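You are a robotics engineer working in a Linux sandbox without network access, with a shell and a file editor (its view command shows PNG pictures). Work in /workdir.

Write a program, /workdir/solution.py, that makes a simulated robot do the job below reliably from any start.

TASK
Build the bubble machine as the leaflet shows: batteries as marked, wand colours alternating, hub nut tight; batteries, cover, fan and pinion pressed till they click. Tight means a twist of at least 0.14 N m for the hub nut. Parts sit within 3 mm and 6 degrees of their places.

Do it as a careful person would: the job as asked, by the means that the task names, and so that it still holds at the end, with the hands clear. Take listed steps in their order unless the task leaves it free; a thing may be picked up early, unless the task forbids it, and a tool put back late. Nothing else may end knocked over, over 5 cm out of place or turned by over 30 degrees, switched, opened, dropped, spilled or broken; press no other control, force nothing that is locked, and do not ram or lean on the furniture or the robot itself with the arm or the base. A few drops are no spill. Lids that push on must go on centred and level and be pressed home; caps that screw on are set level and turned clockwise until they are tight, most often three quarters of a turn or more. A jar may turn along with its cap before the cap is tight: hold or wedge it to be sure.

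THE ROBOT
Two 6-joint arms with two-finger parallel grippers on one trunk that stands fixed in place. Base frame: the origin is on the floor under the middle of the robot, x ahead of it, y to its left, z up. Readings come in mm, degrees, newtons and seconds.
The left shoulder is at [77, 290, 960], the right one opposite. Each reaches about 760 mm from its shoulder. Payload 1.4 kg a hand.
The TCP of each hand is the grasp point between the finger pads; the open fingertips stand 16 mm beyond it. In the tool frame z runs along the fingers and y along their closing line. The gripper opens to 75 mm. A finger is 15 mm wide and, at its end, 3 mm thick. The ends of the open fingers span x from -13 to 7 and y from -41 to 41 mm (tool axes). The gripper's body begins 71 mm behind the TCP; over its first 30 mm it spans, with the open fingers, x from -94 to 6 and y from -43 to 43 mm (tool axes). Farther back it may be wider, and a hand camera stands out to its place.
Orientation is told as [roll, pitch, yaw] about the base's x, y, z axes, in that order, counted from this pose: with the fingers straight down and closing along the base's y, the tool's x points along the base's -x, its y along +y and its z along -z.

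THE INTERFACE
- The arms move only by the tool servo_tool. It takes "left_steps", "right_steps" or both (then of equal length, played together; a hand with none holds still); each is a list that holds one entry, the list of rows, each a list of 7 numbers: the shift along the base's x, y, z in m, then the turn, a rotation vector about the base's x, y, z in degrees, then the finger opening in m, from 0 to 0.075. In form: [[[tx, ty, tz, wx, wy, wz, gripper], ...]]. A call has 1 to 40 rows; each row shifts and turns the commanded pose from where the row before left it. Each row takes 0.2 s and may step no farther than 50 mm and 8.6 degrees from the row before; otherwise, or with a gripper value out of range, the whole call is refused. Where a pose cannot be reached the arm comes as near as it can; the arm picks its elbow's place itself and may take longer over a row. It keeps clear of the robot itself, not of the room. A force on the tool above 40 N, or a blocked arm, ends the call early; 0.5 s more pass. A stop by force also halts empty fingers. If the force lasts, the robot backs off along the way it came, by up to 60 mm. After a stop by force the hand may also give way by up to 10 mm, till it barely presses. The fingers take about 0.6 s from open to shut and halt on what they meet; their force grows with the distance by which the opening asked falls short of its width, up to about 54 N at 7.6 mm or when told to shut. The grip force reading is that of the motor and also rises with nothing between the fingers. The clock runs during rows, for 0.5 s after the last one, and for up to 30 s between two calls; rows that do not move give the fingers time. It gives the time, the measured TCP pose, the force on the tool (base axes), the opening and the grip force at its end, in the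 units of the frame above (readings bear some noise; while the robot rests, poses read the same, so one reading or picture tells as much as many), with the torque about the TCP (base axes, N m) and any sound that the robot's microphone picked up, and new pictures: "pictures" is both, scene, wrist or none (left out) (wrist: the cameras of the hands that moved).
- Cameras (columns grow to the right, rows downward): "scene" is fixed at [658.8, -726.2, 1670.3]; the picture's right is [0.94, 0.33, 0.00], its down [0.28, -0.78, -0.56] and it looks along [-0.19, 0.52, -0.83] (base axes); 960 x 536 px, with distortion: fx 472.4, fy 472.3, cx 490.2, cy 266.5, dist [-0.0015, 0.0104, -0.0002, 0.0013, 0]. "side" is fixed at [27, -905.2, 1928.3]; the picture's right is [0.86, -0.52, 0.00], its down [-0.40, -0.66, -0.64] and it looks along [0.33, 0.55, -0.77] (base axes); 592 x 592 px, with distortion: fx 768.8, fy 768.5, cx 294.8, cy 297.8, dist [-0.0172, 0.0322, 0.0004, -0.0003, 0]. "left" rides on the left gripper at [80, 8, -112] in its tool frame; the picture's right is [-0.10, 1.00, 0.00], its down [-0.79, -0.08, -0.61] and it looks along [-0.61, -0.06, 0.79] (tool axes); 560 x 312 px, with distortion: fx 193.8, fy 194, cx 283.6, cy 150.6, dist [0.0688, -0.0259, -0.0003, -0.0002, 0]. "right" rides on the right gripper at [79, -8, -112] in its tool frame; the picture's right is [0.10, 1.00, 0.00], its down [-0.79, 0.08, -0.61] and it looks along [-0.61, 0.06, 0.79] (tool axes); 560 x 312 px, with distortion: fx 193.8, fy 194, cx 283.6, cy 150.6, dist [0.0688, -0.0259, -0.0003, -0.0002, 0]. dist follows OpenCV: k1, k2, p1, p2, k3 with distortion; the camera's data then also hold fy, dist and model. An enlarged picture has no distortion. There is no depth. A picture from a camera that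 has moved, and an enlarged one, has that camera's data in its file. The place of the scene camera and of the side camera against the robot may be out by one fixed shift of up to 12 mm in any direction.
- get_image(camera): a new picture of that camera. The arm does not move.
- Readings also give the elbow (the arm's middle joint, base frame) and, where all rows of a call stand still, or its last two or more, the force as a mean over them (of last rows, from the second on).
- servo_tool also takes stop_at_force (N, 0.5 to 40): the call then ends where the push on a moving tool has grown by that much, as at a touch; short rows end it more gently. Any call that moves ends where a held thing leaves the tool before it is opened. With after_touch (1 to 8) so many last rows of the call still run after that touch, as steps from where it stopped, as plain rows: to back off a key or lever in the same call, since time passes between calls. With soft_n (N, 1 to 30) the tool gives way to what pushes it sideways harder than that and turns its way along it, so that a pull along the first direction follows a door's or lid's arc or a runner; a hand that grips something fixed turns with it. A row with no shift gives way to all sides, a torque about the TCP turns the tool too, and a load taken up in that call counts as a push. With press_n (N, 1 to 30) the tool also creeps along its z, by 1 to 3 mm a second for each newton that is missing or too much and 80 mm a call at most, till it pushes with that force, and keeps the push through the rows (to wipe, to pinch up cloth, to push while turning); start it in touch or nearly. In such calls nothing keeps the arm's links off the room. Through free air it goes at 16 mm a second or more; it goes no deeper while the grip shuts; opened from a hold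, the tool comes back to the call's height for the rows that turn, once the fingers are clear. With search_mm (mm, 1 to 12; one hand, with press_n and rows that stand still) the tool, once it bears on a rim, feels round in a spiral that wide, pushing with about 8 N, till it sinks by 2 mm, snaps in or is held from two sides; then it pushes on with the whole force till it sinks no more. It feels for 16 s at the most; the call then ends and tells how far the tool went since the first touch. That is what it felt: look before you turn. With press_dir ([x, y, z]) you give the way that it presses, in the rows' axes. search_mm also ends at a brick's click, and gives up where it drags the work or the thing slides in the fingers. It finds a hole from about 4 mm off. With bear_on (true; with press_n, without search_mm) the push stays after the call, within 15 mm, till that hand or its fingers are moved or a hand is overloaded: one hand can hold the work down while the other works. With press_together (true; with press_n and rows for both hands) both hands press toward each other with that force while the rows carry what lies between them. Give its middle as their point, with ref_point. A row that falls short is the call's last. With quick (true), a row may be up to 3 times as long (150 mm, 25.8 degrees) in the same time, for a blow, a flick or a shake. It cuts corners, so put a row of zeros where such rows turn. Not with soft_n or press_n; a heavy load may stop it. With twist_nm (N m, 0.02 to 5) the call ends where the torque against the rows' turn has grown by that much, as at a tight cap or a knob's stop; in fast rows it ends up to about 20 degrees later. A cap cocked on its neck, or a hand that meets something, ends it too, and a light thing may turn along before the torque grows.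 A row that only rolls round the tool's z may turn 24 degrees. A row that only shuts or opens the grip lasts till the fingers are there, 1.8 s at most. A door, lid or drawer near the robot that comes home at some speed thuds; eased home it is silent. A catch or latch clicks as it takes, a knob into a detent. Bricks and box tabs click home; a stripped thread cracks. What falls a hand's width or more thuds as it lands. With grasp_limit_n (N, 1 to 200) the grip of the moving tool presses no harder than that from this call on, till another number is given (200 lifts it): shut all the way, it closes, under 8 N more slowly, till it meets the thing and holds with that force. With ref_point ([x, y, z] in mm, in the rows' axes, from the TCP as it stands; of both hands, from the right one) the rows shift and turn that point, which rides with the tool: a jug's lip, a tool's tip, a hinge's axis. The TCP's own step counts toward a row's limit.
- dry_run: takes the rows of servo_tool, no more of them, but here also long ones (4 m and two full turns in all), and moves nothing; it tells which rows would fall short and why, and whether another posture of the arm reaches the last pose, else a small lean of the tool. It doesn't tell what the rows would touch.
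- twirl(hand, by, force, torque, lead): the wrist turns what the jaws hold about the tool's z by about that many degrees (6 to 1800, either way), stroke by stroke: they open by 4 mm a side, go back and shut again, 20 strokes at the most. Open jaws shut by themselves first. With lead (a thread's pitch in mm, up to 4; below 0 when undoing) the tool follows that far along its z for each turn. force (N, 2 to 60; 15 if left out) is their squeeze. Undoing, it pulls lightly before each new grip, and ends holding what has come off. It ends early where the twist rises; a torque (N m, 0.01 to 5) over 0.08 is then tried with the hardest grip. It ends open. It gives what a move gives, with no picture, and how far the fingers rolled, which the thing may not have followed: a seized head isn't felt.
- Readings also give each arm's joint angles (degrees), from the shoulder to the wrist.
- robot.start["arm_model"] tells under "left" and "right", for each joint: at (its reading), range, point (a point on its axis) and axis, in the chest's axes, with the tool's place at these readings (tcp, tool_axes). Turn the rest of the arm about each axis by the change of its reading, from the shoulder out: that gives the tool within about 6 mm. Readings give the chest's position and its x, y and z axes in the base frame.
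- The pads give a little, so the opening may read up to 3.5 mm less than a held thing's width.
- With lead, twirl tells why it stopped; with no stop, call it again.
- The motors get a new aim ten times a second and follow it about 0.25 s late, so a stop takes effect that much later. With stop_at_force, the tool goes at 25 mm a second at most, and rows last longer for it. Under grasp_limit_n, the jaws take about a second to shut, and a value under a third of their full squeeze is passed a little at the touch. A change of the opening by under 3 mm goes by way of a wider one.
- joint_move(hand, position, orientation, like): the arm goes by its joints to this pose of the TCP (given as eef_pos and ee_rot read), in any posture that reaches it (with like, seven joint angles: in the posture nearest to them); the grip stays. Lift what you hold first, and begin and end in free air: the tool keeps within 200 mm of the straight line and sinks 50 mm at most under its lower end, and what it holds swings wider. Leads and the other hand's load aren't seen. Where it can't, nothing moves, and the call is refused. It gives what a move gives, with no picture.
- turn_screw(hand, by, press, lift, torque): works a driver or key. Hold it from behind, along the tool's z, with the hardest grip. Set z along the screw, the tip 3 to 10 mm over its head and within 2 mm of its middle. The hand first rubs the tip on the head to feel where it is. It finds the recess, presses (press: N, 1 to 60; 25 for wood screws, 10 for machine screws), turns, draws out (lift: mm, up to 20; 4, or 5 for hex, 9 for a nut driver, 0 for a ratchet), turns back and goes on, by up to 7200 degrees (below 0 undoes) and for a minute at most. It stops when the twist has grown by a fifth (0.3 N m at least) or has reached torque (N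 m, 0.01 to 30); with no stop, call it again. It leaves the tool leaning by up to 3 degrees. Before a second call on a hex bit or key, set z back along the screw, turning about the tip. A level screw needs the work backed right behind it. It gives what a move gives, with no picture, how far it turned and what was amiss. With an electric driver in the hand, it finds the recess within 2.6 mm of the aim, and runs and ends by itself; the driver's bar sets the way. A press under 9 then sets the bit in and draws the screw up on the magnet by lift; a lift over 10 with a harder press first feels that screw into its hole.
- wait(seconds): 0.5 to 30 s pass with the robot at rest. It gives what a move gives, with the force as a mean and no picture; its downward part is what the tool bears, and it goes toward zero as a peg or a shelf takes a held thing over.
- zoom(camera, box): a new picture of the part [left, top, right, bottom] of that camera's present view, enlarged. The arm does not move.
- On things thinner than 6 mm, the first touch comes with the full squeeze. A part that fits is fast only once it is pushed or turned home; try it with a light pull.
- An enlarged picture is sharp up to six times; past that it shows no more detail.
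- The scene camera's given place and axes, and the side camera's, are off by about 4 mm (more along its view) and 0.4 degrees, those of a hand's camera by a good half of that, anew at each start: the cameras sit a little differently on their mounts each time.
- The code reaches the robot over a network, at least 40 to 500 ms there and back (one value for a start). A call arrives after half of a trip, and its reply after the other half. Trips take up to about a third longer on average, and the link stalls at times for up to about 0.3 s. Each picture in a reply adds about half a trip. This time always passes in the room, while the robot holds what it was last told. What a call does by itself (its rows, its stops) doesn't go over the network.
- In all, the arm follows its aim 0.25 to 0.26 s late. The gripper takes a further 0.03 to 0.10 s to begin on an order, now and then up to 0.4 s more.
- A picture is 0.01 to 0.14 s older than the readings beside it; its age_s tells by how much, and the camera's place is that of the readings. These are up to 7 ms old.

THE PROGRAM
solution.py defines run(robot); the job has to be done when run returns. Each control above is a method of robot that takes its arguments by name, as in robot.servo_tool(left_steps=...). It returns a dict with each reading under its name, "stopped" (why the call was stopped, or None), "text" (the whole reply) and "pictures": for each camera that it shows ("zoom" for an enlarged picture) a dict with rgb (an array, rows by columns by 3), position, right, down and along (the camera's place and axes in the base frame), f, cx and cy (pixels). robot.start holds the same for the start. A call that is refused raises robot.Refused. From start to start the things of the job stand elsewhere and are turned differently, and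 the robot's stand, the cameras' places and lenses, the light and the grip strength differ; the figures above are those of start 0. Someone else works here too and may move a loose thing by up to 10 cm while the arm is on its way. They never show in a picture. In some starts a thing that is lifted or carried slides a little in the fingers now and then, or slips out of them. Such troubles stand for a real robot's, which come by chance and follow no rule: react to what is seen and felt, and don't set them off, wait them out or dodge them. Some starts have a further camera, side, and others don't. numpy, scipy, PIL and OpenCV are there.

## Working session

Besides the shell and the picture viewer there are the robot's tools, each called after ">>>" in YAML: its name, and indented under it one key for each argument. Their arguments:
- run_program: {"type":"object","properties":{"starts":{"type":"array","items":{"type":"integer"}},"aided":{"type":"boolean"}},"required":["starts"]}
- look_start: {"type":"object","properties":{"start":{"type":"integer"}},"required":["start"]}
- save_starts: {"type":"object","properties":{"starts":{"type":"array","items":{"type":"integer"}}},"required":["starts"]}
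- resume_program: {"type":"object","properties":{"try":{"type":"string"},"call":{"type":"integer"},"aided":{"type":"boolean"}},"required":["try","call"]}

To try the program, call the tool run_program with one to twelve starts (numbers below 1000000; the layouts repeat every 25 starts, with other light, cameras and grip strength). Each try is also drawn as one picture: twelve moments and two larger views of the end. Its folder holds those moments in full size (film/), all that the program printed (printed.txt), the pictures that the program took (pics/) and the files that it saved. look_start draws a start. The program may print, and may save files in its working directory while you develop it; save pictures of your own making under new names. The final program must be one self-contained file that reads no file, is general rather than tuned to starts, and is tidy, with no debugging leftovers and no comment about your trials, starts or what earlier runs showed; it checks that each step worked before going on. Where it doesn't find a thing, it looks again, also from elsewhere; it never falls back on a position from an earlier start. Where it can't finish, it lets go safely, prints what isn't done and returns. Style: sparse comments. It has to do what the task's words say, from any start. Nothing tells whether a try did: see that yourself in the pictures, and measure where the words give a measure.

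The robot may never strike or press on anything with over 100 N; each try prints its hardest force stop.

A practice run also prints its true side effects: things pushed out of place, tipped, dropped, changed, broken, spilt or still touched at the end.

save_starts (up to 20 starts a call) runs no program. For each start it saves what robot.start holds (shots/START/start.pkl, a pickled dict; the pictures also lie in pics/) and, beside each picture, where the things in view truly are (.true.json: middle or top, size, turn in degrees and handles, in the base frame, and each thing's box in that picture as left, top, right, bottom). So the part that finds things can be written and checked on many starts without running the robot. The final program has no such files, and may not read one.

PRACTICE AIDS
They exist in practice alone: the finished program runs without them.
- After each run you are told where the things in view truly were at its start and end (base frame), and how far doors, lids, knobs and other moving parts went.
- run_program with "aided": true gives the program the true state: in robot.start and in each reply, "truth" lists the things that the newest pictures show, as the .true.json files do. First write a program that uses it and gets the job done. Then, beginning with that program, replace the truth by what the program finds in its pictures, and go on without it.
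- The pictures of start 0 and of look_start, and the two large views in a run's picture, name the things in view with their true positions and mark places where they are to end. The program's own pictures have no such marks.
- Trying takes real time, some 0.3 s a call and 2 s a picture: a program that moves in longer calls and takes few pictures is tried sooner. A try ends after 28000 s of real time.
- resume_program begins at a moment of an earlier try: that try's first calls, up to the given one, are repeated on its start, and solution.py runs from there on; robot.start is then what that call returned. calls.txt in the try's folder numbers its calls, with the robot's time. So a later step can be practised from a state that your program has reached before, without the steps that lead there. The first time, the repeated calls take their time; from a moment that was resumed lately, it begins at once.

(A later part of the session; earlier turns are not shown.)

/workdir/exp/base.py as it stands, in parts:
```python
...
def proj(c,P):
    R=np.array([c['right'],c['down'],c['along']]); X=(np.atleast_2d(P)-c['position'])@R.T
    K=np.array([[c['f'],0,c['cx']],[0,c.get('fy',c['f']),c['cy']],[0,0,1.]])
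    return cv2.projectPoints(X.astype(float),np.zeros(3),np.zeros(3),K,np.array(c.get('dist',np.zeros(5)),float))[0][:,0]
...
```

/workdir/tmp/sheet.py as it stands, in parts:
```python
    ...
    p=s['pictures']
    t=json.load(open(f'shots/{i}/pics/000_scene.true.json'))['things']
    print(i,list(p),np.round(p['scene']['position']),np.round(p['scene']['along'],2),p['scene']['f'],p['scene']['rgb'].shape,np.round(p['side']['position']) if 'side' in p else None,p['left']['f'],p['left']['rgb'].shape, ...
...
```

```bash
cd /workdir; d=$(ls -d runs/* | tail -1); cat $d/printed.txt; ls $d $d/pics
```

```text
1  t 1.8 cmd [400. 100. 920.] err [-4.9 -0.2  3.3] [-0.2  0.2 -0.1] F [-1.9, 0.6, -1.3] M [-0.01, 0.03, -0.02] w 74.9 0.0 None
t: 1.8
left_eef_pos: [395.1, 99.8, 923.3]
left_ee_rot: [-0.2, 0.2, -0.1]
left_ft_force: [-1.9, 0.6, -1.3]
left_moment: [-0.01, 0.03, -0.02]
left_width: 74.9
left_grip_force: 0.0
left_joint angles: [27.8, 36.5, 0.0, 69.2, 74.4, 89.7, 27.6]
left_elbow: [217.0, 217.2, 1172.0]
right_eef_pos: [257.9, -467.7, 960.4]
right_ee_rot: [-0.5, 0.1, -0.1]
right_ft_force: [0.3, -0.2, 0.9]
right_moment: [0.04, 0.01, 0.02]
right_width: 74.9
right_grip_force: 0.1
right_joint angles: [-34.5, 4.9, 0.0, 104.0, 71.0, 90.5, -34.3]
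right_elbow: [95.0, -324.0, 1223.0]
left joints allow a turn about the tool's z of: [150.0, -90.0]
chest position: [0.0, 0.1, 960.0]
chest axes: [[1.0, 0.0, 0.0], [0.0, 1.0, 0.0], [0.0, 0.0, 1.0]]
dict_keys(['stopped', 'text', 't', 'left_eef_pos', 'left_ee_rot', 'left_ft_force', 'left_moment', 'left_width', 'left_grip_force', 'left_joint angles', 'left_elbow', 'right_eef_pos', 'right_ee_rot', 'right_ft_force', 'right_moment', 'right_width', 'right_grip_force', 'right_joint angles', 'right_elbow', "left joints allow a turn about the tool's z of", 'chest position', 'chest axes', 'truth', 'pictures'])
2 still t 2.9 cmd [400. 100. 920.] err [-4.9 -0.2  3.3] [-0.2  0.2 -0.1] F [-1.6, 0.8, -0.3] M [0.01, 0.03, 0.0] w 74.9 0.1 None
3 still t 4.1 cmd [400. 100. 920.] err [-4.8 -0.2  3.4] [-0.2  0.2 -0.1] F [-1.9, 0.6, 0.2] M [0.01, 0.01, -0.02] w 74.9 0.0 None
4 wait t 7.0 cmd [400. 100. 920.] err [-4.5 -0.2  3.4] [-0.2  0.2 -0.1] F [-2.4, 0.8, -0.3] M [0.0, -0.03, 0.03] w 74.9 0.0 None
t: 7.0
left_eef_pos: [395.5, 99.8, 923.4]
left_ee_rot: [-0.2, 0.2, -0.1]
left_ft_force: [-2.4, 0.8, -0.3]
left_mean force: [-1.92, 0.77, -0.47]
left_moment: [0.0, -0.03, 0.03]
left_width: 74.9
left_grip_force: 0.0
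left_joint angles: [27.7, 36.6, 0.0, 69.1, 74.4, 89.7, 27.6]
left_elbow: [217.0, 217.2, 1172.0]
right_eef_pos: [257.9, -467.7, 960.4]
right_ee_rot: [-0.5, 0.1, -0.1]
right_ft_force: [0.1, -0.4, -0.8]
right_mean force: [-0.19, 0.05, -0.14]
right_moment: [0.02, 0.0, 0.0]
right_width: 74.9
right_grip_force: 0.0
right_joint angles: [-34.5, 4.9, 0.0, 104.0, 71.0, 90.5, -34.3]
right_elbow: [95.0, -324.0, 1223.0]
chest position: [0.0, 0.1, 960.0]
chest axes: [[1.0, 0.0, 0.0], [0.0, 1.0, 0.0], [0.0, 0.0, 1.0]]
5 ax0 t 8.1 cmd [401.5 100.  920. ] err [-3.5 -0.9  2.5] [-0.3  0.1 -0.1] F [-1.7, 1.1, -0.1] M [0.05, -0.02, 0.0] w 74.9 0.0 None
6 ax0 t 9.3 cmd [403. 100. 920.] err [-3.3 -0.8  2.5] [-0.4 -0.1 -0.1] F [-2.0, 0.7, -0.6] M [-0.01, -0.03, 0.06] w 74.9 0.1 None
7 ax0 t 10.4 cmd [404.5 100.  920. ] err [-2.5 -1.7  2.7] [-0.5 -0.3 -0.1] F [-2.3, 0.3, 0.1] M [0.0, -0.01, 0.04] w 74.9 0.1 None
8 ax0 t 11.6 cmd [406. 100. 920.] err [-2.6 -1.4  2.2] [-0.4 -0.3 -0.1] F [-1.3, 0.6, 0.1] M [-0.01, 0.0, 0.0] w 74.9 0.1 None
9 ax0 t 12.7 cmd [407.5 100.  920. ] err [-2.3 -2.   1.9] [-0.5 -0.4 -0.1] F [-1.9, 0.7, -0.8] M [-0.08, -0.02, 0.02] w 74.9 0.2 None
10 ax0 t 13.8 cmd [409. 100. 920.] err [-2.2 -1.9  2. ] [-0.5 -0.4 -0.1] F [-1.9, 0.6, -1.3] M [0.0, 0.01, 0.03] w 74.9 0.1 None
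11 ax0 t 15.0 cmd [410.5 100.  920. ] err [-1.9 -1.8  1.8] [-0.5 -0.4 -0.1] F [-2.8, 0.5, 0.4] M [-0.01, -0.01, -0.01] w 74.9 0.1 None
12 ax0 t 16.1 cmd [412. 100. 920.] err [-1.9 -1.6  2.5] [-0.5 -0.4 -0.1] F [-1.9, 0.2, -1.1] M [0.01, 0.01, -0.02] w 74.9 0.1 None
13 ax0 t 17.5 cmd [410.5 100.  920. ] err [-0.4 -2.   2.5] [-0.5 -0.5 -0.2] F [-0.3, 0.5, -0.3] M [0.0, 0.03, -0.01] w 74.9 0.0 None
14 ax0 t 18.6 cmd [409. 100. 920.] err [ 1.  -1.8  2.6] [-0.5 -0.5 -0.2] F [2.3, -0.5, 1.3] M [-0.01, 0.04, 0.01] w 74.9 0.0 None
15 ax0 t 19.8 cmd [407.5 100.  920. ] err [ 0.3 -1.4  0.2] [-0.3  0.  -0.2] F [2.1, -0.7, 1.2] M [0.02, -0.01, 0.0] w 74.9 0.1 None
16 ax0 t 20.9 cmd [406. 100. 920.] err [-0.4 -0.4 -2.3] [-0.1  0.5 -0.2] F [1.9, -1.5, -0.1] M [-0.01, 0.0, 0.02] w 74.9 0.1 None
17 ax0 t 22.1 cmd [404.5 100.  920. ] err [ 0.3 -0.7 -3.5] [ 0.   0.6 -0.3] F [1.2, -0.5, 0.0] M [-0.01, -0.02, 0.0] w 74.9 0.1 None
18 ax0 t 23.2 cmd [403. 100. 920.] err [ 0.4 -0.2 -3.3] [ 0.   0.6 -0.3] F [1.5, -1.5, 0.8] M [0.0, 0.04, -0.03] w 74.9 0.0 None
19 ax0 t 24.3 cmd [401.5 100.  920. ] err [ 0.2  0.4 -4.2] [ 0.   0.6 -0.3] F [2.2, -0.5, 0.3] M [0.0, 0.02, 0.0] w 74.9 0.0 None
20 ax0 t 25.5 cmd [400. 100. 920.] err [ 0.7  0.8 -3.5] [ 0.   0.6 -0.3] F [1.5, -0.4, 0.3] M [-0.02, 0.0, 0.01] w 74.9 0.1 None
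21 ax0 t 26.6 cmd [401.5 100.  920. ] err [-0.8  1.  -3.6] [ 0.   0.7 -0.3] F [0.7, 0.3, 0.1] M [0.0, 0.0, 0.04] w 74.9 0.0 None
22 ax0 t 27.7 cmd [403. 100. 920.] err [-2.2  1.  -3.6] [ 0.   0.7 -0.3] F [-1.1, 1.0, -0.1] M [-0.03, -0.02, 0.0] w 74.9 0.0 None
23 ax0 t 28.9 cmd [404.5 100.  920. ] err [-2.1  0.7 -2.1] [-0.1  0.4 -0.2] F [-0.2, -0.3, -0.1] M [0.02, -0.03, -0.01] w 74.9 0.1 None
24 ax0 t 30.1 cmd [406. 100. 920.] err [-0.9 -0.1  0.3] [-0.3 -0.1 -0.1] F [-2.3, 1.6, -0.9] M [0.0, -0.04, 0.0] w 74.9 0.0 None
25 ax0 t 31.2 cmd [407.5 100.  920. ] err [-1.1 -0.8  1.7] [-0.5 -0.4 -0.1] F [-2.5, 1.5, -0.6] M [-0.01, -0.03, -0.02] w 74.9 0.0 None
26 ax0 t 32.4 cmd [409. 100. 920.] err [-1.6 -0.9  1.7] [-0.5 -0.4 -0.1] F [-2.0, 1.5, -0.7] M [-0.03, -0.02, 0.02] w 74.9 0.0 None
27 ax0 t 33.5 cmd [410.5 100.  920. ] err [-1.8 -1.4  1.9] [-0.5 -0.4 -0.1] F [-2.3, 1.6, -0.8] M [-0.02, -0.03, -0.02] w 74.9 0.2 None
28 ax0 t 34.7 cmd [412. 100. 920.] err [-2.  -1.8  2.2] [-0.5 -0.4 -0.1] F [-2.9, 0.5, -0.5] M [0.03, 0.02, 0.01] w 74.9 0.0 None
29 ax1 t 35.8 cmd [412.  101.5 920. ] err [-1.1 -1.9  2.5] [-0.5 -0.4 -0.2] F [-1.9, 0.6, -0.1] M [-0.05, 0.02, 0.0] w 74.9 0.0 None
30 ax1 t 37.0 cmd [412. 103. 920.] err [-0.7 -2.4  2.4] [-0.5 -0.4 -0.2] F [-0.3, -0.7, 1.0] M [0.03, 0.01, 0.04] w 74.9 0.1 None
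31 ax1 t 38.1 cmd [412.  104.5 920. ] err [-0.3 -3.3  2.4] [-0.5 -0.4 -0.2] F [0.6, -0.7, 0.3] M [-0.02, 0.01, 0.03] w 74.9 0.0 None
32 ax1 t 39.2 cmd [412. 106. 920.] err [ 0.  -2.9  1.6] [-0.4 -0.3 -0.2] F [0.0, 0.0, 0.9] M [-0.02, 0.05, 0.02] w 74.9 0.0 None
33 ax1 t 40.4 cmd [412.  107.5 920. ] err [-1.2 -2.6  0.3] [-0.3  0.  -0.2] F [1.6, -1.0, 0.2] M [-0.03, 0.0, 0.03] w 74.9 0.1 None
34 ax1 t 41.5 cmd [412. 109. 920.] err [-0.6 -2.9  0.1] [-0.2  0.  -0.1] F [0.8, -0.9, 0.1] M [0.03, 0.0, 0.03] w 74.9 0.0 None
35 ax1 t 42.6 cmd [412.  110.5 920. ] err [-1.6 -2.2 -2.1] [-0.1  0.4 -0.2] F [1.7, -1.5, 0.6] M [0.02, 0.01, -0.05] w 74.9 0.0 None
36 ax1 t 43.8 cmd [412. 112. 920.] err [-1.9 -1.9 -4.1] [ 0.1  0.6 -0.1] F [1.0, -0.6, 0.1] M [0.0, 0.02, -0.02] w 74.9 0.0 None
37 ax1 t 44.9 cmd [412.  110.5 920. ] err [-2.  -0.6 -4. ] [ 0.   0.6 -0.1] F [-0.2, 0.5, -0.9] M [-0.01, 0.03, 0.03] w 74.9 0.0 None
38 ax1 t 46.1 cmd [412. 109. 920.] err [-2.2  0.  -4. ] [ 0.   0.6 -0.2] F [0.1, -0.3, 0.7] M [0.0, -0.03, 0.0] w 74.9 0.1 None
39 ax1 t 47.2 cmd [412.  107.5 920. ] err [-1.8  1.  -3.5] [ 0.   0.5 -0.3] F [-0.9, 0.5, -0.9] M [-0.02, 0.06, 0.0] w 74.9 0.1 None
40 ax1 t 48.4 cmd [412. 106. 920.] err [-1.5  1.1 -2.5] [-0.1  0.3 -0.3] F [-0.6, 0.5, -0.9] M [-0.02, 0.01, 0.02] w 74.9 0.2 None
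41 ax1 t 49.5 cmd [412.  104.5 920. ] err [-1.2  2.  -1.6] [-0.2  0.2 -0.2] F [-1.5, 1.6, -0.8] M [0.0, -0.02, -0.04] w 74.9 0.0 None
42 ax1 t 50.6 cmd [412. 103. 920.] err [-0.7  2.4 -0.7] [-0.3  0.  -0.2] F [-0.3, 0.8, 0.2] M [0.01, -0.01, -0.01] w 74.9 0.2 None
43 ax1 t 51.8 cmd [412.  101.5 920. ] err [-0.7  1.7  0.7] [-0.4 -0.2 -0.2] F [-0.6, 0.9, -1.3] M [-0.04, 0.0, -0.01] w 74.9 0.0 None
44 ax1 t 52.9 cmd [412. 100. 920.] err [-0.4  1.9  1.5] [-0.4 -0.3 -0.2] F [-1.6, 1.9, -0.2] M [0.0, 0.0, -0.01] w 74.9 0.1 None
45 ax1 t 54.0 cmd [412.  101.5 920. ] err [-0.3  0.4  1.5] [-0.4 -0.4 -0.2] F [-2.5, 1.3, 0.0] M [0.02, 0.0, -0.03] w 74.9 0.0 None
46 ax1 t 55.2 cmd [412. 103. 920.] err [-0.3 -0.3  1.4] [-0.4 -0.4 -0.2] F [-0.9, 0.1, -0.4] M [0.02, -0.03, 0.0] w 74.9 0.1 None
47 ax1 t 56.3 cmd [412.  104.5 920. ] err [ 0.6 -1.1  1.5] [-0.5 -0.4 -0. ] F [0.1, -0.3, 0.6] M [0.0, 0.02, 0.02] w 74.9 0.0 None
48 ax1 t 57.5 cmd [412. 106. 920.] err [ 0.1 -1.8  0.8] [-0.4 -0.3 -0.1] F [0.9, -1.0, 0.5] M [0.0, -0.01, -0.01] w 74.9 0.0 None
49 ax1 t 58.6 cmd [412.  107.5 920. ] err [ 0.2 -2.8  0.8] [-0.4 -0.2 -0.1] F [0.8, -0.6, 0.5] M [-0.03, -0.02, 0.05] w 74.9 0.0 None
50 ax1 t 59.8 cmd [412. 109. 920.] err [-0.6 -2.8 -0.5] [-0.2  0.  -0.1] F [0.8, -1.0, 0.9] M [0.02, -0.02, 0.01] w 74.9 0.1 None
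51 ax1 t 60.9 cmd [412.  110.5 920. ] err [-1.  -1.9 -1.7] [-0.1  0.3 -0.1] F [2.2, -1.2, 0.8] M [0.01, -0.03, 0.01] w 74.9 0.1 None
52 ax1 t 62.0 cmd [412. 112. 920.] err [-1.7 -2.2 -3.2] [ 0.   0.5 -0.1] F [1.4, -0.8, 0.1] M [0.02, 0.02, 0.02] w 74.9 0.1 None
53 ax2 t 63.2 cmd [412.  112.  921.5] err [-1.8 -2.  -4.7] [ 0.   0.6 -0.1] F [-0.4, 0.0, 0.2] M [-0.03, 0.0, 0.01] w 74.9 0.1 None
54 ax2 t 64.3 cmd [412. 112. 923.] err [-2.  -1.8 -6. ] [ 0.1  0.6 -0.1] F [-0.2, -0.9, -0.7] M [-0.01, 0.0, 0.01] w 74.9 0.1 None
55 ax2 t 65.5 cmd [412.  112.  924.5] err [-2.4 -1.1 -6.7] [ 0.1  0.8 -0.1] F [-0.4, 0.2, -0.6] M [0.02, 0.03, 0.0] w 74.9 0.0 None
56 ax2 t 66.6 cmd [412. 112. 926.] err [-2.2 -1.2 -6.5] [ 0.1  0.7 -0.1] F [-0.3, -0.2, -0.4] M [-0.03, -0.02, 0.0] w 74.9 0.1 None
57 ax2 t 67.7 cmd [412.  112.  927.5] err [-2.3 -1.1 -6. ] [ 0.1  0.8 -0.1] F [-1.2, 0.1, -1.1] M [-0.03, -0.01, 0.01] w 74.9 0.1 None
58 ax2 t 68.9 cmd [412. 112. 929.] err [-2.3 -1.1 -6.3] [ 0.1  0.8 -0.1] F [-0.4, -0.2, -0.7] M [0.03, 0.03, -0.03] w 74.9 0.0 None
59 ax2 t 70.0 cmd [412.  112.  930.5] err [-2.4 -1.1 -6.9] [ 0.1  0.8 -0.2] F [-0.3, 0.0, -0.8] M [0.01, 0.0, 0.02] w 74.9 0.1 None
60 ax2 t 71.2 cmd [412. 112. 932.] err [-2.2 -0.9 -6.2] [ 0.1  0.8 -0.1] F [-0.3, 0.3, -0.3] M [0.02, 0.03, 0.03] w 74.9 0.1 None
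61 ax2 t 72.3 cmd [412.  112.  930.5] err [-2.  -1.2 -4.6] [ 0.1  0.7 -0.1] F [0.4, -0.3, -0.5] M [-0.02, 0.02, 0.02] w 74.9 0.0 None
62 ax2 t 73.4 cmd [412. 112. 929.] err [-0.9 -1.4 -3.7] [ 0.   0.4 -0.1] F [1.5, -0.7, 0.3] M [-0.02, 0.02, 0.02] w 74.9 0.1 None
63 ax2 t 74.6 cmd [412.  112.  927.5] err [-1.1 -1.5 -2.9] [ 0.   0.5 -0.1] F [0.9, -0.9, 0.3] M [-0.02, 0.03, 0.03] w 74.9 0.0 None
64 ax2 t 75.7 cmd [412. 112. 926.] err [-0.7 -1.7 -2.9] [ 0.   0.4 -0.1] F [1.9, -1.1, 0.4] M [-0.01, -0.02, 0.02] w 74.9 0.0 None
65 ax2 t 76.8 cmd [412.  112.  924.5] err [-1.6 -0.9 -3.8] [ 0.   0.6 -0.1] F [1.8, -1.1, 0.7] M [0.03, 0.0, 0.02] w 74.9 0.1 None
66 ax2 t 78.0 cmd [412. 112. 923.] err [-1.4 -1.1 -2.8] [ 0.   0.5 -0.1] F [1.5, 0.0, 0.0] M [0.0, 0.0, -0.01] w 74.9 0.1 None
67 ax2 t 79.1 cmd [412.  112.  921.5] err [-0.8 -1.4 -2.5] [ 0.   0.4 -0.1] F [0.9, -0.2, 0.8] M [0.01, 0.0, -0.03] w 74.9 0.1 None
68 ax2 t 80.3 cmd [412. 112. 920.] err [-1.2 -1.6 -2. ] [ 0.   0.4 -0.1] F [0.8, -0.5, -0.2] M [-0.01, 0.01, 0.04] w 74.9 0.0 None
69 ax2 t 81.4 cmd [412.  112.  921.5] err [-1.3 -1.3 -3.5] [ 0.   0.5 -0.1] F [1.3, -0.4, -0.3] M [-0.02, 0.0, 0.02] w 74.9 0.0 None
70 ax2 t 82.6 cmd [412. 112. 923.] err [-1.4 -1.2 -4.8] [ 0.   0.5 -0.1] F [-0.4, 0.6, -1.3] M [-0.03, -0.03, 0.02] w 74.9 0.0 None
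71 ax2 t 83.7 cmd [412.  112.  924.5] err [-1.9 -0.5 -5.7] [ 0.1  0.6 -0.1] F [1.2, -0.8, -1.2] M [0.03, -0.03, 0.0] w 74.9 0.1 None
72 ax2 t 84.8 cmd [412. 112. 926.] err [-2.3 -0.6 -6.9] [ 0.1  0.7 -0.1] F [-0.6, 0.6, 0.0] M [-0.04, -0.02, -0.01] w 74.9 0.1 None
73 ax2 t 86.0 cmd [412.  112.  927.5] err [-2.1 -1.  -5.7] [ 0.1  0.6 -0.2] F [0.6, -0.6, 0.3] M [0.03, 0.02, -0.01] w 74.9 0.0 None
74 ax2 t 87.1 cmd [412. 112. 929.] err [-2.3 -0.6 -6.6] [ 0.1  0.7 -0.1] F [0.2, 0.2, -0.3] M [-0.02, -0.01, 0.01] w 74.9 0.1 None
75 ax2 t 88.3 cmd [412.  112.  930.5] err [-2.3 -0.2 -6.9] [ 0.1  0.8 -0.1] F [-1.6, -0.3, -0.7] M [0.0, -0.04, 0.03] w 74.9 0.0 None
76 ax2 t 89.4 cmd [412. 112. 932.] err [-2.3 -0.4 -6.8] [ 0.1  0.7 -0.1] F [0.4, 0.1, -1.0] M [-0.04, -0.03, -0.01] w 74.9 0.0 None
77  t 91.0 cmd [490.  40. 880.] err [-31.9  30.2  23.5] [-0.5 -0.4 -0.2] F [-2.9, 0.9, -0.7] M [-0.05, 0.0, 0.02] w 74.9 0.0 None
taken dict_keys(['stopped', 'text', 'taken', 'truth', 'pictures'])
80  t 94.4 cmd [490.  40. 880.] err [-31.7  29.8  22.6] [-0.5 -0.5  0.2] F [0.9, 0.6, 0.7] M [0.0, 0.02, 0.0] w 19.8 0.0 None
runs/003_start0:
calls.txt
film
film.png
log.pkl
pics
printed.txt
solution.py

runs/003_start0/pics:
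000_left.json
000_left.png
000_right.json
000_right.png
000_scene.json
000_scene.png
000_side.json
000_side.png
093_left.json
093_left.png
094_zoom.json
094_zoom.png
097_left.json
097_left.png
098_zoom.json
098_zoom.png
099_zoom.json
099_zoom.png
100_zoom.json
100_zoom.png
```

```bash
cd /workdir; d=$(ls -d runs/* | tail -1); tail -12 $d/calls.txt; python3 -c "
import pickle
L=pickle.load(open('$d/log.pkl','rb'))
print(L[76]['reply']['text'][:900]); print(L[76]['args'])
print([round(e['wall'],2) for e in L])
"
```

```text
73 86.0 s servo_tool
74 87.1 s servo_tool
75 88.3 s servo_tool
76 89.4 s servo_tool
77 91.0 s servo_tool
78 91.4 s get_image
79 92.0 s zoom
80 94.4 s servo_tool
81 94.8 s get_image
82 95.4 s zoom
83 96.1 s zoom
84 96.8 s zoom
t: 91.0
left_eef_pos: [458.1, 70.2, 903.5]
left_ee_rot: [-0.5, -0.4, -0.2]
left_ft_force: [-2.9, 0.9, -0.7]
left_moment: [-0.05, 0.0, 0.02]
left_width: 74.9
left_grip_force: 0.0
left_joint angles: [27.4, 60.2, 0.0, 31.4, 87.8, 89.8, 27.2]
left_elbow: [280.9, 185.0, 1090.8]
left hand out of reach, approached as far as the arm can: row 3 (row 3: joint 4 at its end (1 is at the shoulder); short by 18.0 mm and 0.0 degrees)
right_eef_pos: [258.0, -467.8, 960.5]
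right_ee_rot: [-0.5, 0.1, -0.2]
right_ft_force: [-0.3, 1.1, -0.1]
right_moment: [0.02, 0.01, 0.02]
right_width: 74.9
right_grip_force: 0.0
right_joint angles: [-34.5, 4.9, 0.0, 103.9, 71.0, 90.5, -34.3]
right_elbow: [95.0, -324.0, 1223.0]
left joints allow a turn about the tool's z of: [10.0, -90.0]
chest position: [0.0, 0.1, 960.0]
chest axes: [[1.0, 0.0, 0.0], [0.0, 1.0, 0.0], [0.0, 0.0, 1.0]]
{'left_steps': [[[0.0195, -0.018, -0.013, 0.0, 0.0, 0.0, 0.075], [0.0195, -0.018, -0.013, 0.0, 0.0, 0.0, 0.075], [0.0195, -0.018, -0.013, 0.0, 0.0, 0.0, 0.075], [0.0195, -0.018, -0.013, 0.0, 0.0, 0.0, 0.075], [0.0, 0.0, 0.0, 0.0, 0.0, 0.0, 0.075]]]}
[1.22, 0.59, 0.66, 1.91, 1.74, 0.87, 0.89, 0.87, 0.76, 1.81, 0.78, 0.79, 0.9, 0.88, 1.65, 0.77, 0.67, 0.72, 0.8, 1.84, 0.81, 0.8, 0.8, 0.83, 1.78, 0.73, 0.67, 0.73, 0.77, 1.51, 0.59, 0.78, 0.73, 0.86, 1.58, 0.8, 0.82, 0.85, 0.85, 1.72, 0.64, 0.84, 0.67, 0.84, 1.59, 0.73, 0.81, 0.84, 0.84, 1.64, 0.7, 0.76, 0.73, 0.86, 1.65, 0.77, 0.78, 0.78, 0.77, 1.58, 0.84, 0.86, 0.72, 0.64, 1.7, 0.8, 0.78, 0.85, 0.85, 1.58, 0.74, 0.74, 0.62, 0.74, 1.57, 0.73, 0.89, 1.06, 1.07, 1.46, 1.54, 0.91, 1.44, 1.2]
```

```bash
cd /workdir; cat > tmp/mont.py <<'E'
import sys,cv2,numpy as np
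def mont(files,cols=2,W=None,out='tmp/m.png',labels=None):
    ims=[cv2.imread(f) if isinstance(f,str) else f for f in files]
    W=W or max(i.shape[1] for i in ims)
    ims=[cv2.resize(i,(W,int(round(i.shape[0]*W/i.shape[1]))),interpolation=cv2.INTER_AREA if W<i.shape[1] else cv2.INTER_CUBIC) for i in ims]
    for k,(i,f) in enumerate(zip(ims,files)):
        t=labels[k] if labels else (f.split('/')[-1] if isinstance(f,str) else '')
        cv2.putText(i,t,(2,12),0,0.45,(0,0,0),3);cv2.putText(i,t,(2,12),0,0.45,(0,255,255),1)
    rows=[]
    for r in range(0,len(ims),cols):
        g=ims[r:r+cols]; H=max(i.shape[0] for i in g); row=np.zeros((H,W*cols,3),np.uint8)
        for k,i in enumerate(g): row[:i.shape[0],k*W:(k+1)*W]=i
        rows.append(row)
    cv2.imwrite(out,np.vstack(rows))
if __name__=='__main__': mont(sys.argv[3:],int(sys.argv[1]),int(sys.argv[2]))
E
d=$(ls -d runs/* | tail -1); python3 tmp/mont.py 2 700 $d/pics/09[3-9]*.png $d/pics/100*.png
```

```text
(no output)
```

View /workdir/tmp/m.png

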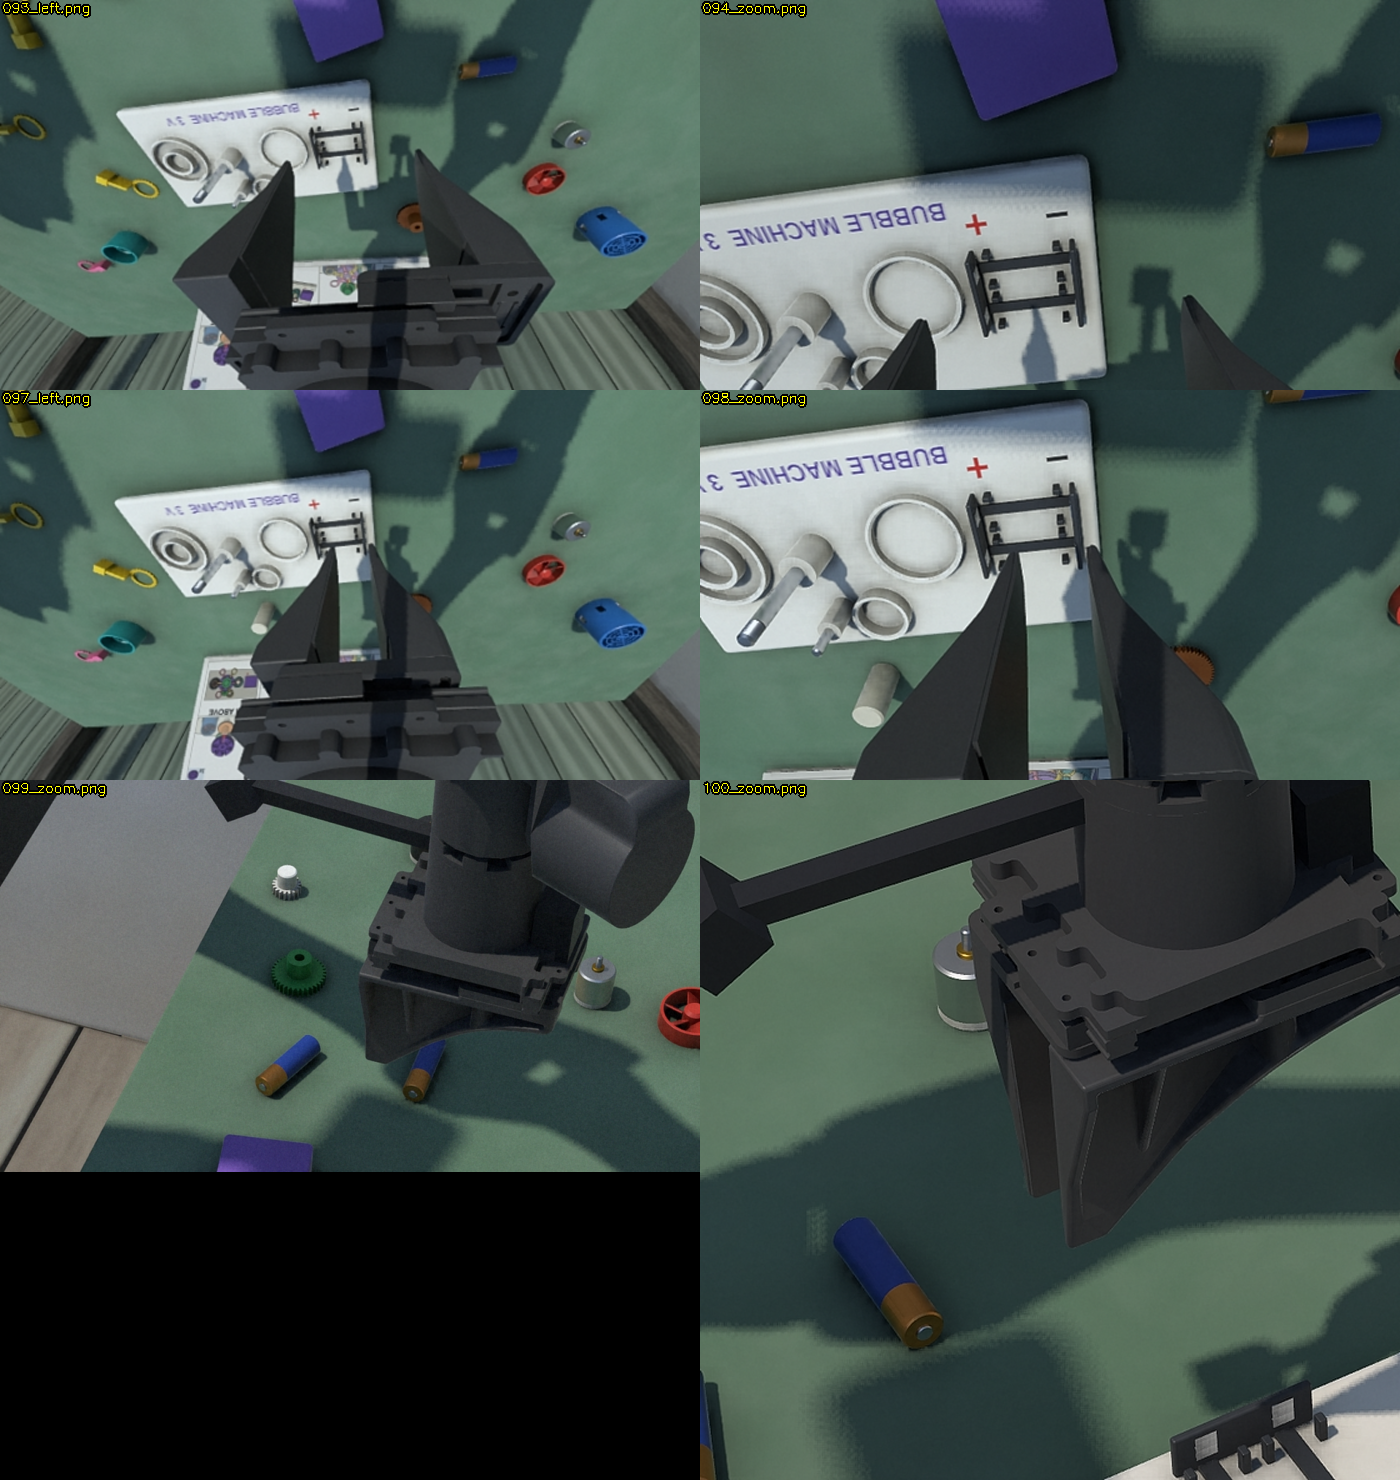

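```bash
cd /workdir; cat > tmp/kin0.py <<'E'
exec(open('exp/base.py').read())
np.set_printoptions(precision=3,suppress=True,linewidth=150)
def chain(m,q):
    R=np.eye(3);t=np.zeros(3);P=[];A=[]
    for i in range(7):
        a=np.array(m['axis'][i]);p=np.array(m['point'][i])
        P.append(R@p+t);A.append(R@a)
        if i==2: continue
        Ri=Rot.from_rotvec(a/np.linalg.norm(a)*(q[i]-m['at'][i]),degrees=True).as_matrix()
        t=t+R@(p-Ri@p);R=R@Ri
    return np.array(P),np.array(A),R@m['tcp']+t,R@np.array(m['tool_axes']).T
for h in ('left','right'):
    out=[]
    for i in range(20):
        s=pickle.load(open(f'shots/{i}/start.pkl','rb'))
        P,A,t,R=chain(s['arm_model'][h],[0,0,0,90,90,90,0])
        out.append(np.vstack([np.c_[P,A],np.r_[t,0,0,0],np.c_[R.T,np.zeros((3,3))]]))
    print(h);print(np.c_[np.mean(out,0),np.std(out,0).max(1)])
E
python3 tmp/kin0.py
```

```text
left
[[ 60.    300.    -40.9     0.      0.     -1.      0.   ]
 [ 80.001 299.985  -0.      0.      1.      0.      0.034]
 [ 80.001 299.985  -0.      0.      0.      0.      0.034]
 [ 79.995 299.982 263.992   0.      1.      0.      0.029]
 [325.006 299.969 323.994   0.      1.     -0.      0.031]
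 [364.499 299.998 249.987   1.     -0.     -0.      0.041]
 [324.997 299.992 214.695   0.     -0.      1.      0.032]
 [281.007 300.003  83.712   0.      0.      0.      0.04 ]
 [ -1.      0.      0.      0.      0.      0.      0.   ]
 [  0.      1.      0.      0.      0.      0.      0.   ]
 [ -0.      0.     -1.      0.      0.      0.      0.   ]]
right
[[  60.    -300.     -40.9      0.       0.       1.       0.   ]
 [  80.001 -299.961   -0.       0.       1.       0.       0.028]
 [  80.001 -299.961   -0.       0.       0.       0.       0.028]
 [  79.999 -299.98   263.994    0.       1.      -0.       0.036]
 [ 324.998 -299.978  323.987    0.       1.       0.       0.035]
 [ 364.501 -300.003  249.999   -1.       0.       0.       0.041]
 [ 324.993 -300.005  214.691   -0.      -0.      -1.       0.039]
 [ 280.989 -300.006   83.694    0.       0.       0.       0.038]
 [  -1.       0.       0.       0.       0.       0.       0.   ]
 [   0.       1.      -0.       0.       0.       0.       0.   ]
 [  -0.      -0.      -1.       0.       0.       0.       0.   ]]
```

```bash
cd /workdir; cat > tmp/rad.py <<'E'
exec(open('exp/base.py').read())
np.set_printoptions(precision=1,suppress=True,linewidth=170)
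tiles=[]
for i in range(20):
    s=pickle.load(open(f'shots/{i}/start.pkl','rb'))
    T=json.load(open(f'shots/{i}/pics/000_scene.true.json'))['things']
    o=[]
    for x in T:
        c=np.array(x['centre']); r=min(np.hypot(c[0]-60,c[1]-300),np.hypot(c[0]-60,c[1]+300))
        if r>590:o.append((x['name'][:8],int(r)))
    c=s['pictures']['side']
    X,Y=np.meshgrid(np.arange(1000,150,-2.5),np.arange(650,-800,-2.5),indexing='ij')
    uv=proj(c,np.c_[X.ravel(),Y.ravel(),np.full(X.size,752)]).reshape(*X.shape,2).astype(np.float32)
    im=cv2.remap(c['rgb'][:,:,::-1].copy(),uv[...,0],uv[...,1],cv2.INTER_LINEAR)
    for y in (300,-300):
        for r,col in((490,(0,255,255)),(617,(0,0,255))): cv2.circle(im,(int((650-y)/2.5),int((1000-60)/2.5)),int(r/2.5),col,1)
    cv2.putText(im,str(i),(5,20),0,0.7,(255,255,255),2)
    tiles.append(im)
    print(i,o)
cv2.imwrite('tmp/m.png',cv2.resize(np.vstack([np.hstack(tiles[i*4:i*4+4]) for i in range(5)]),None,fx=.85,fy=.85,interpolation=cv2.INTER_AREA))
E
python3 tmp/rad.py
```

```text
0 [('fan duct', 647), ('large ge', 619), ('wick hol', 597), ('foam wic', 611), ('pink bub', 663)]
1 [('foam wic', 623), ('wand hub', 612)]
2 [('small ge', 677), ('yellow b', 706)]
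3 [('large ge', 604), ('pink bub', 603)]
4 [('wand hub', 654)]
5 [('gear mot', 631), ('foam wic', 593), ('wand hub', 745)]
6 [('large ge', 622), ('wand hub', 659), ('yellow b', 681), ('pink bub', 600)]
7 [('fan moto', 662)]
8 [('fan moto', 697), ('large ge', 674), ('wand hub', 648), ('yellow b', 646)]
9 [('fan duct', 628), ('wand hub', 690), ('yellow b', 726)]
10 [('wand hub', 634), ('pink bub', 637)]
11 [('fan moto', 625)]
12 [('fan duct', 694), ('wand hub', 642), ('yellow b', 691)]
13 [('fan moto', 628), ('gear mot', 615), ('fan duct', 591), ('foam wic', 679), ('wand hub', 689), ('yellow b', 644)]
14 [('large ge', 605), ('wick hol', 593)]
15 [('fan moto', 643), ('foam wic', 629), ('yellow b', 643)]
16 [('fan duct', 618), ('wick hol', 639), ('foam wic', 601), ('yellow b', 639)]
17 [('fan moto', 641), ('fan duct', 622), ('wick hol', 631), ('yellow b', 708), ('yellow b', 670)]
18 [('wand hub', 729)]
19 [('wand hub', 602)]
```

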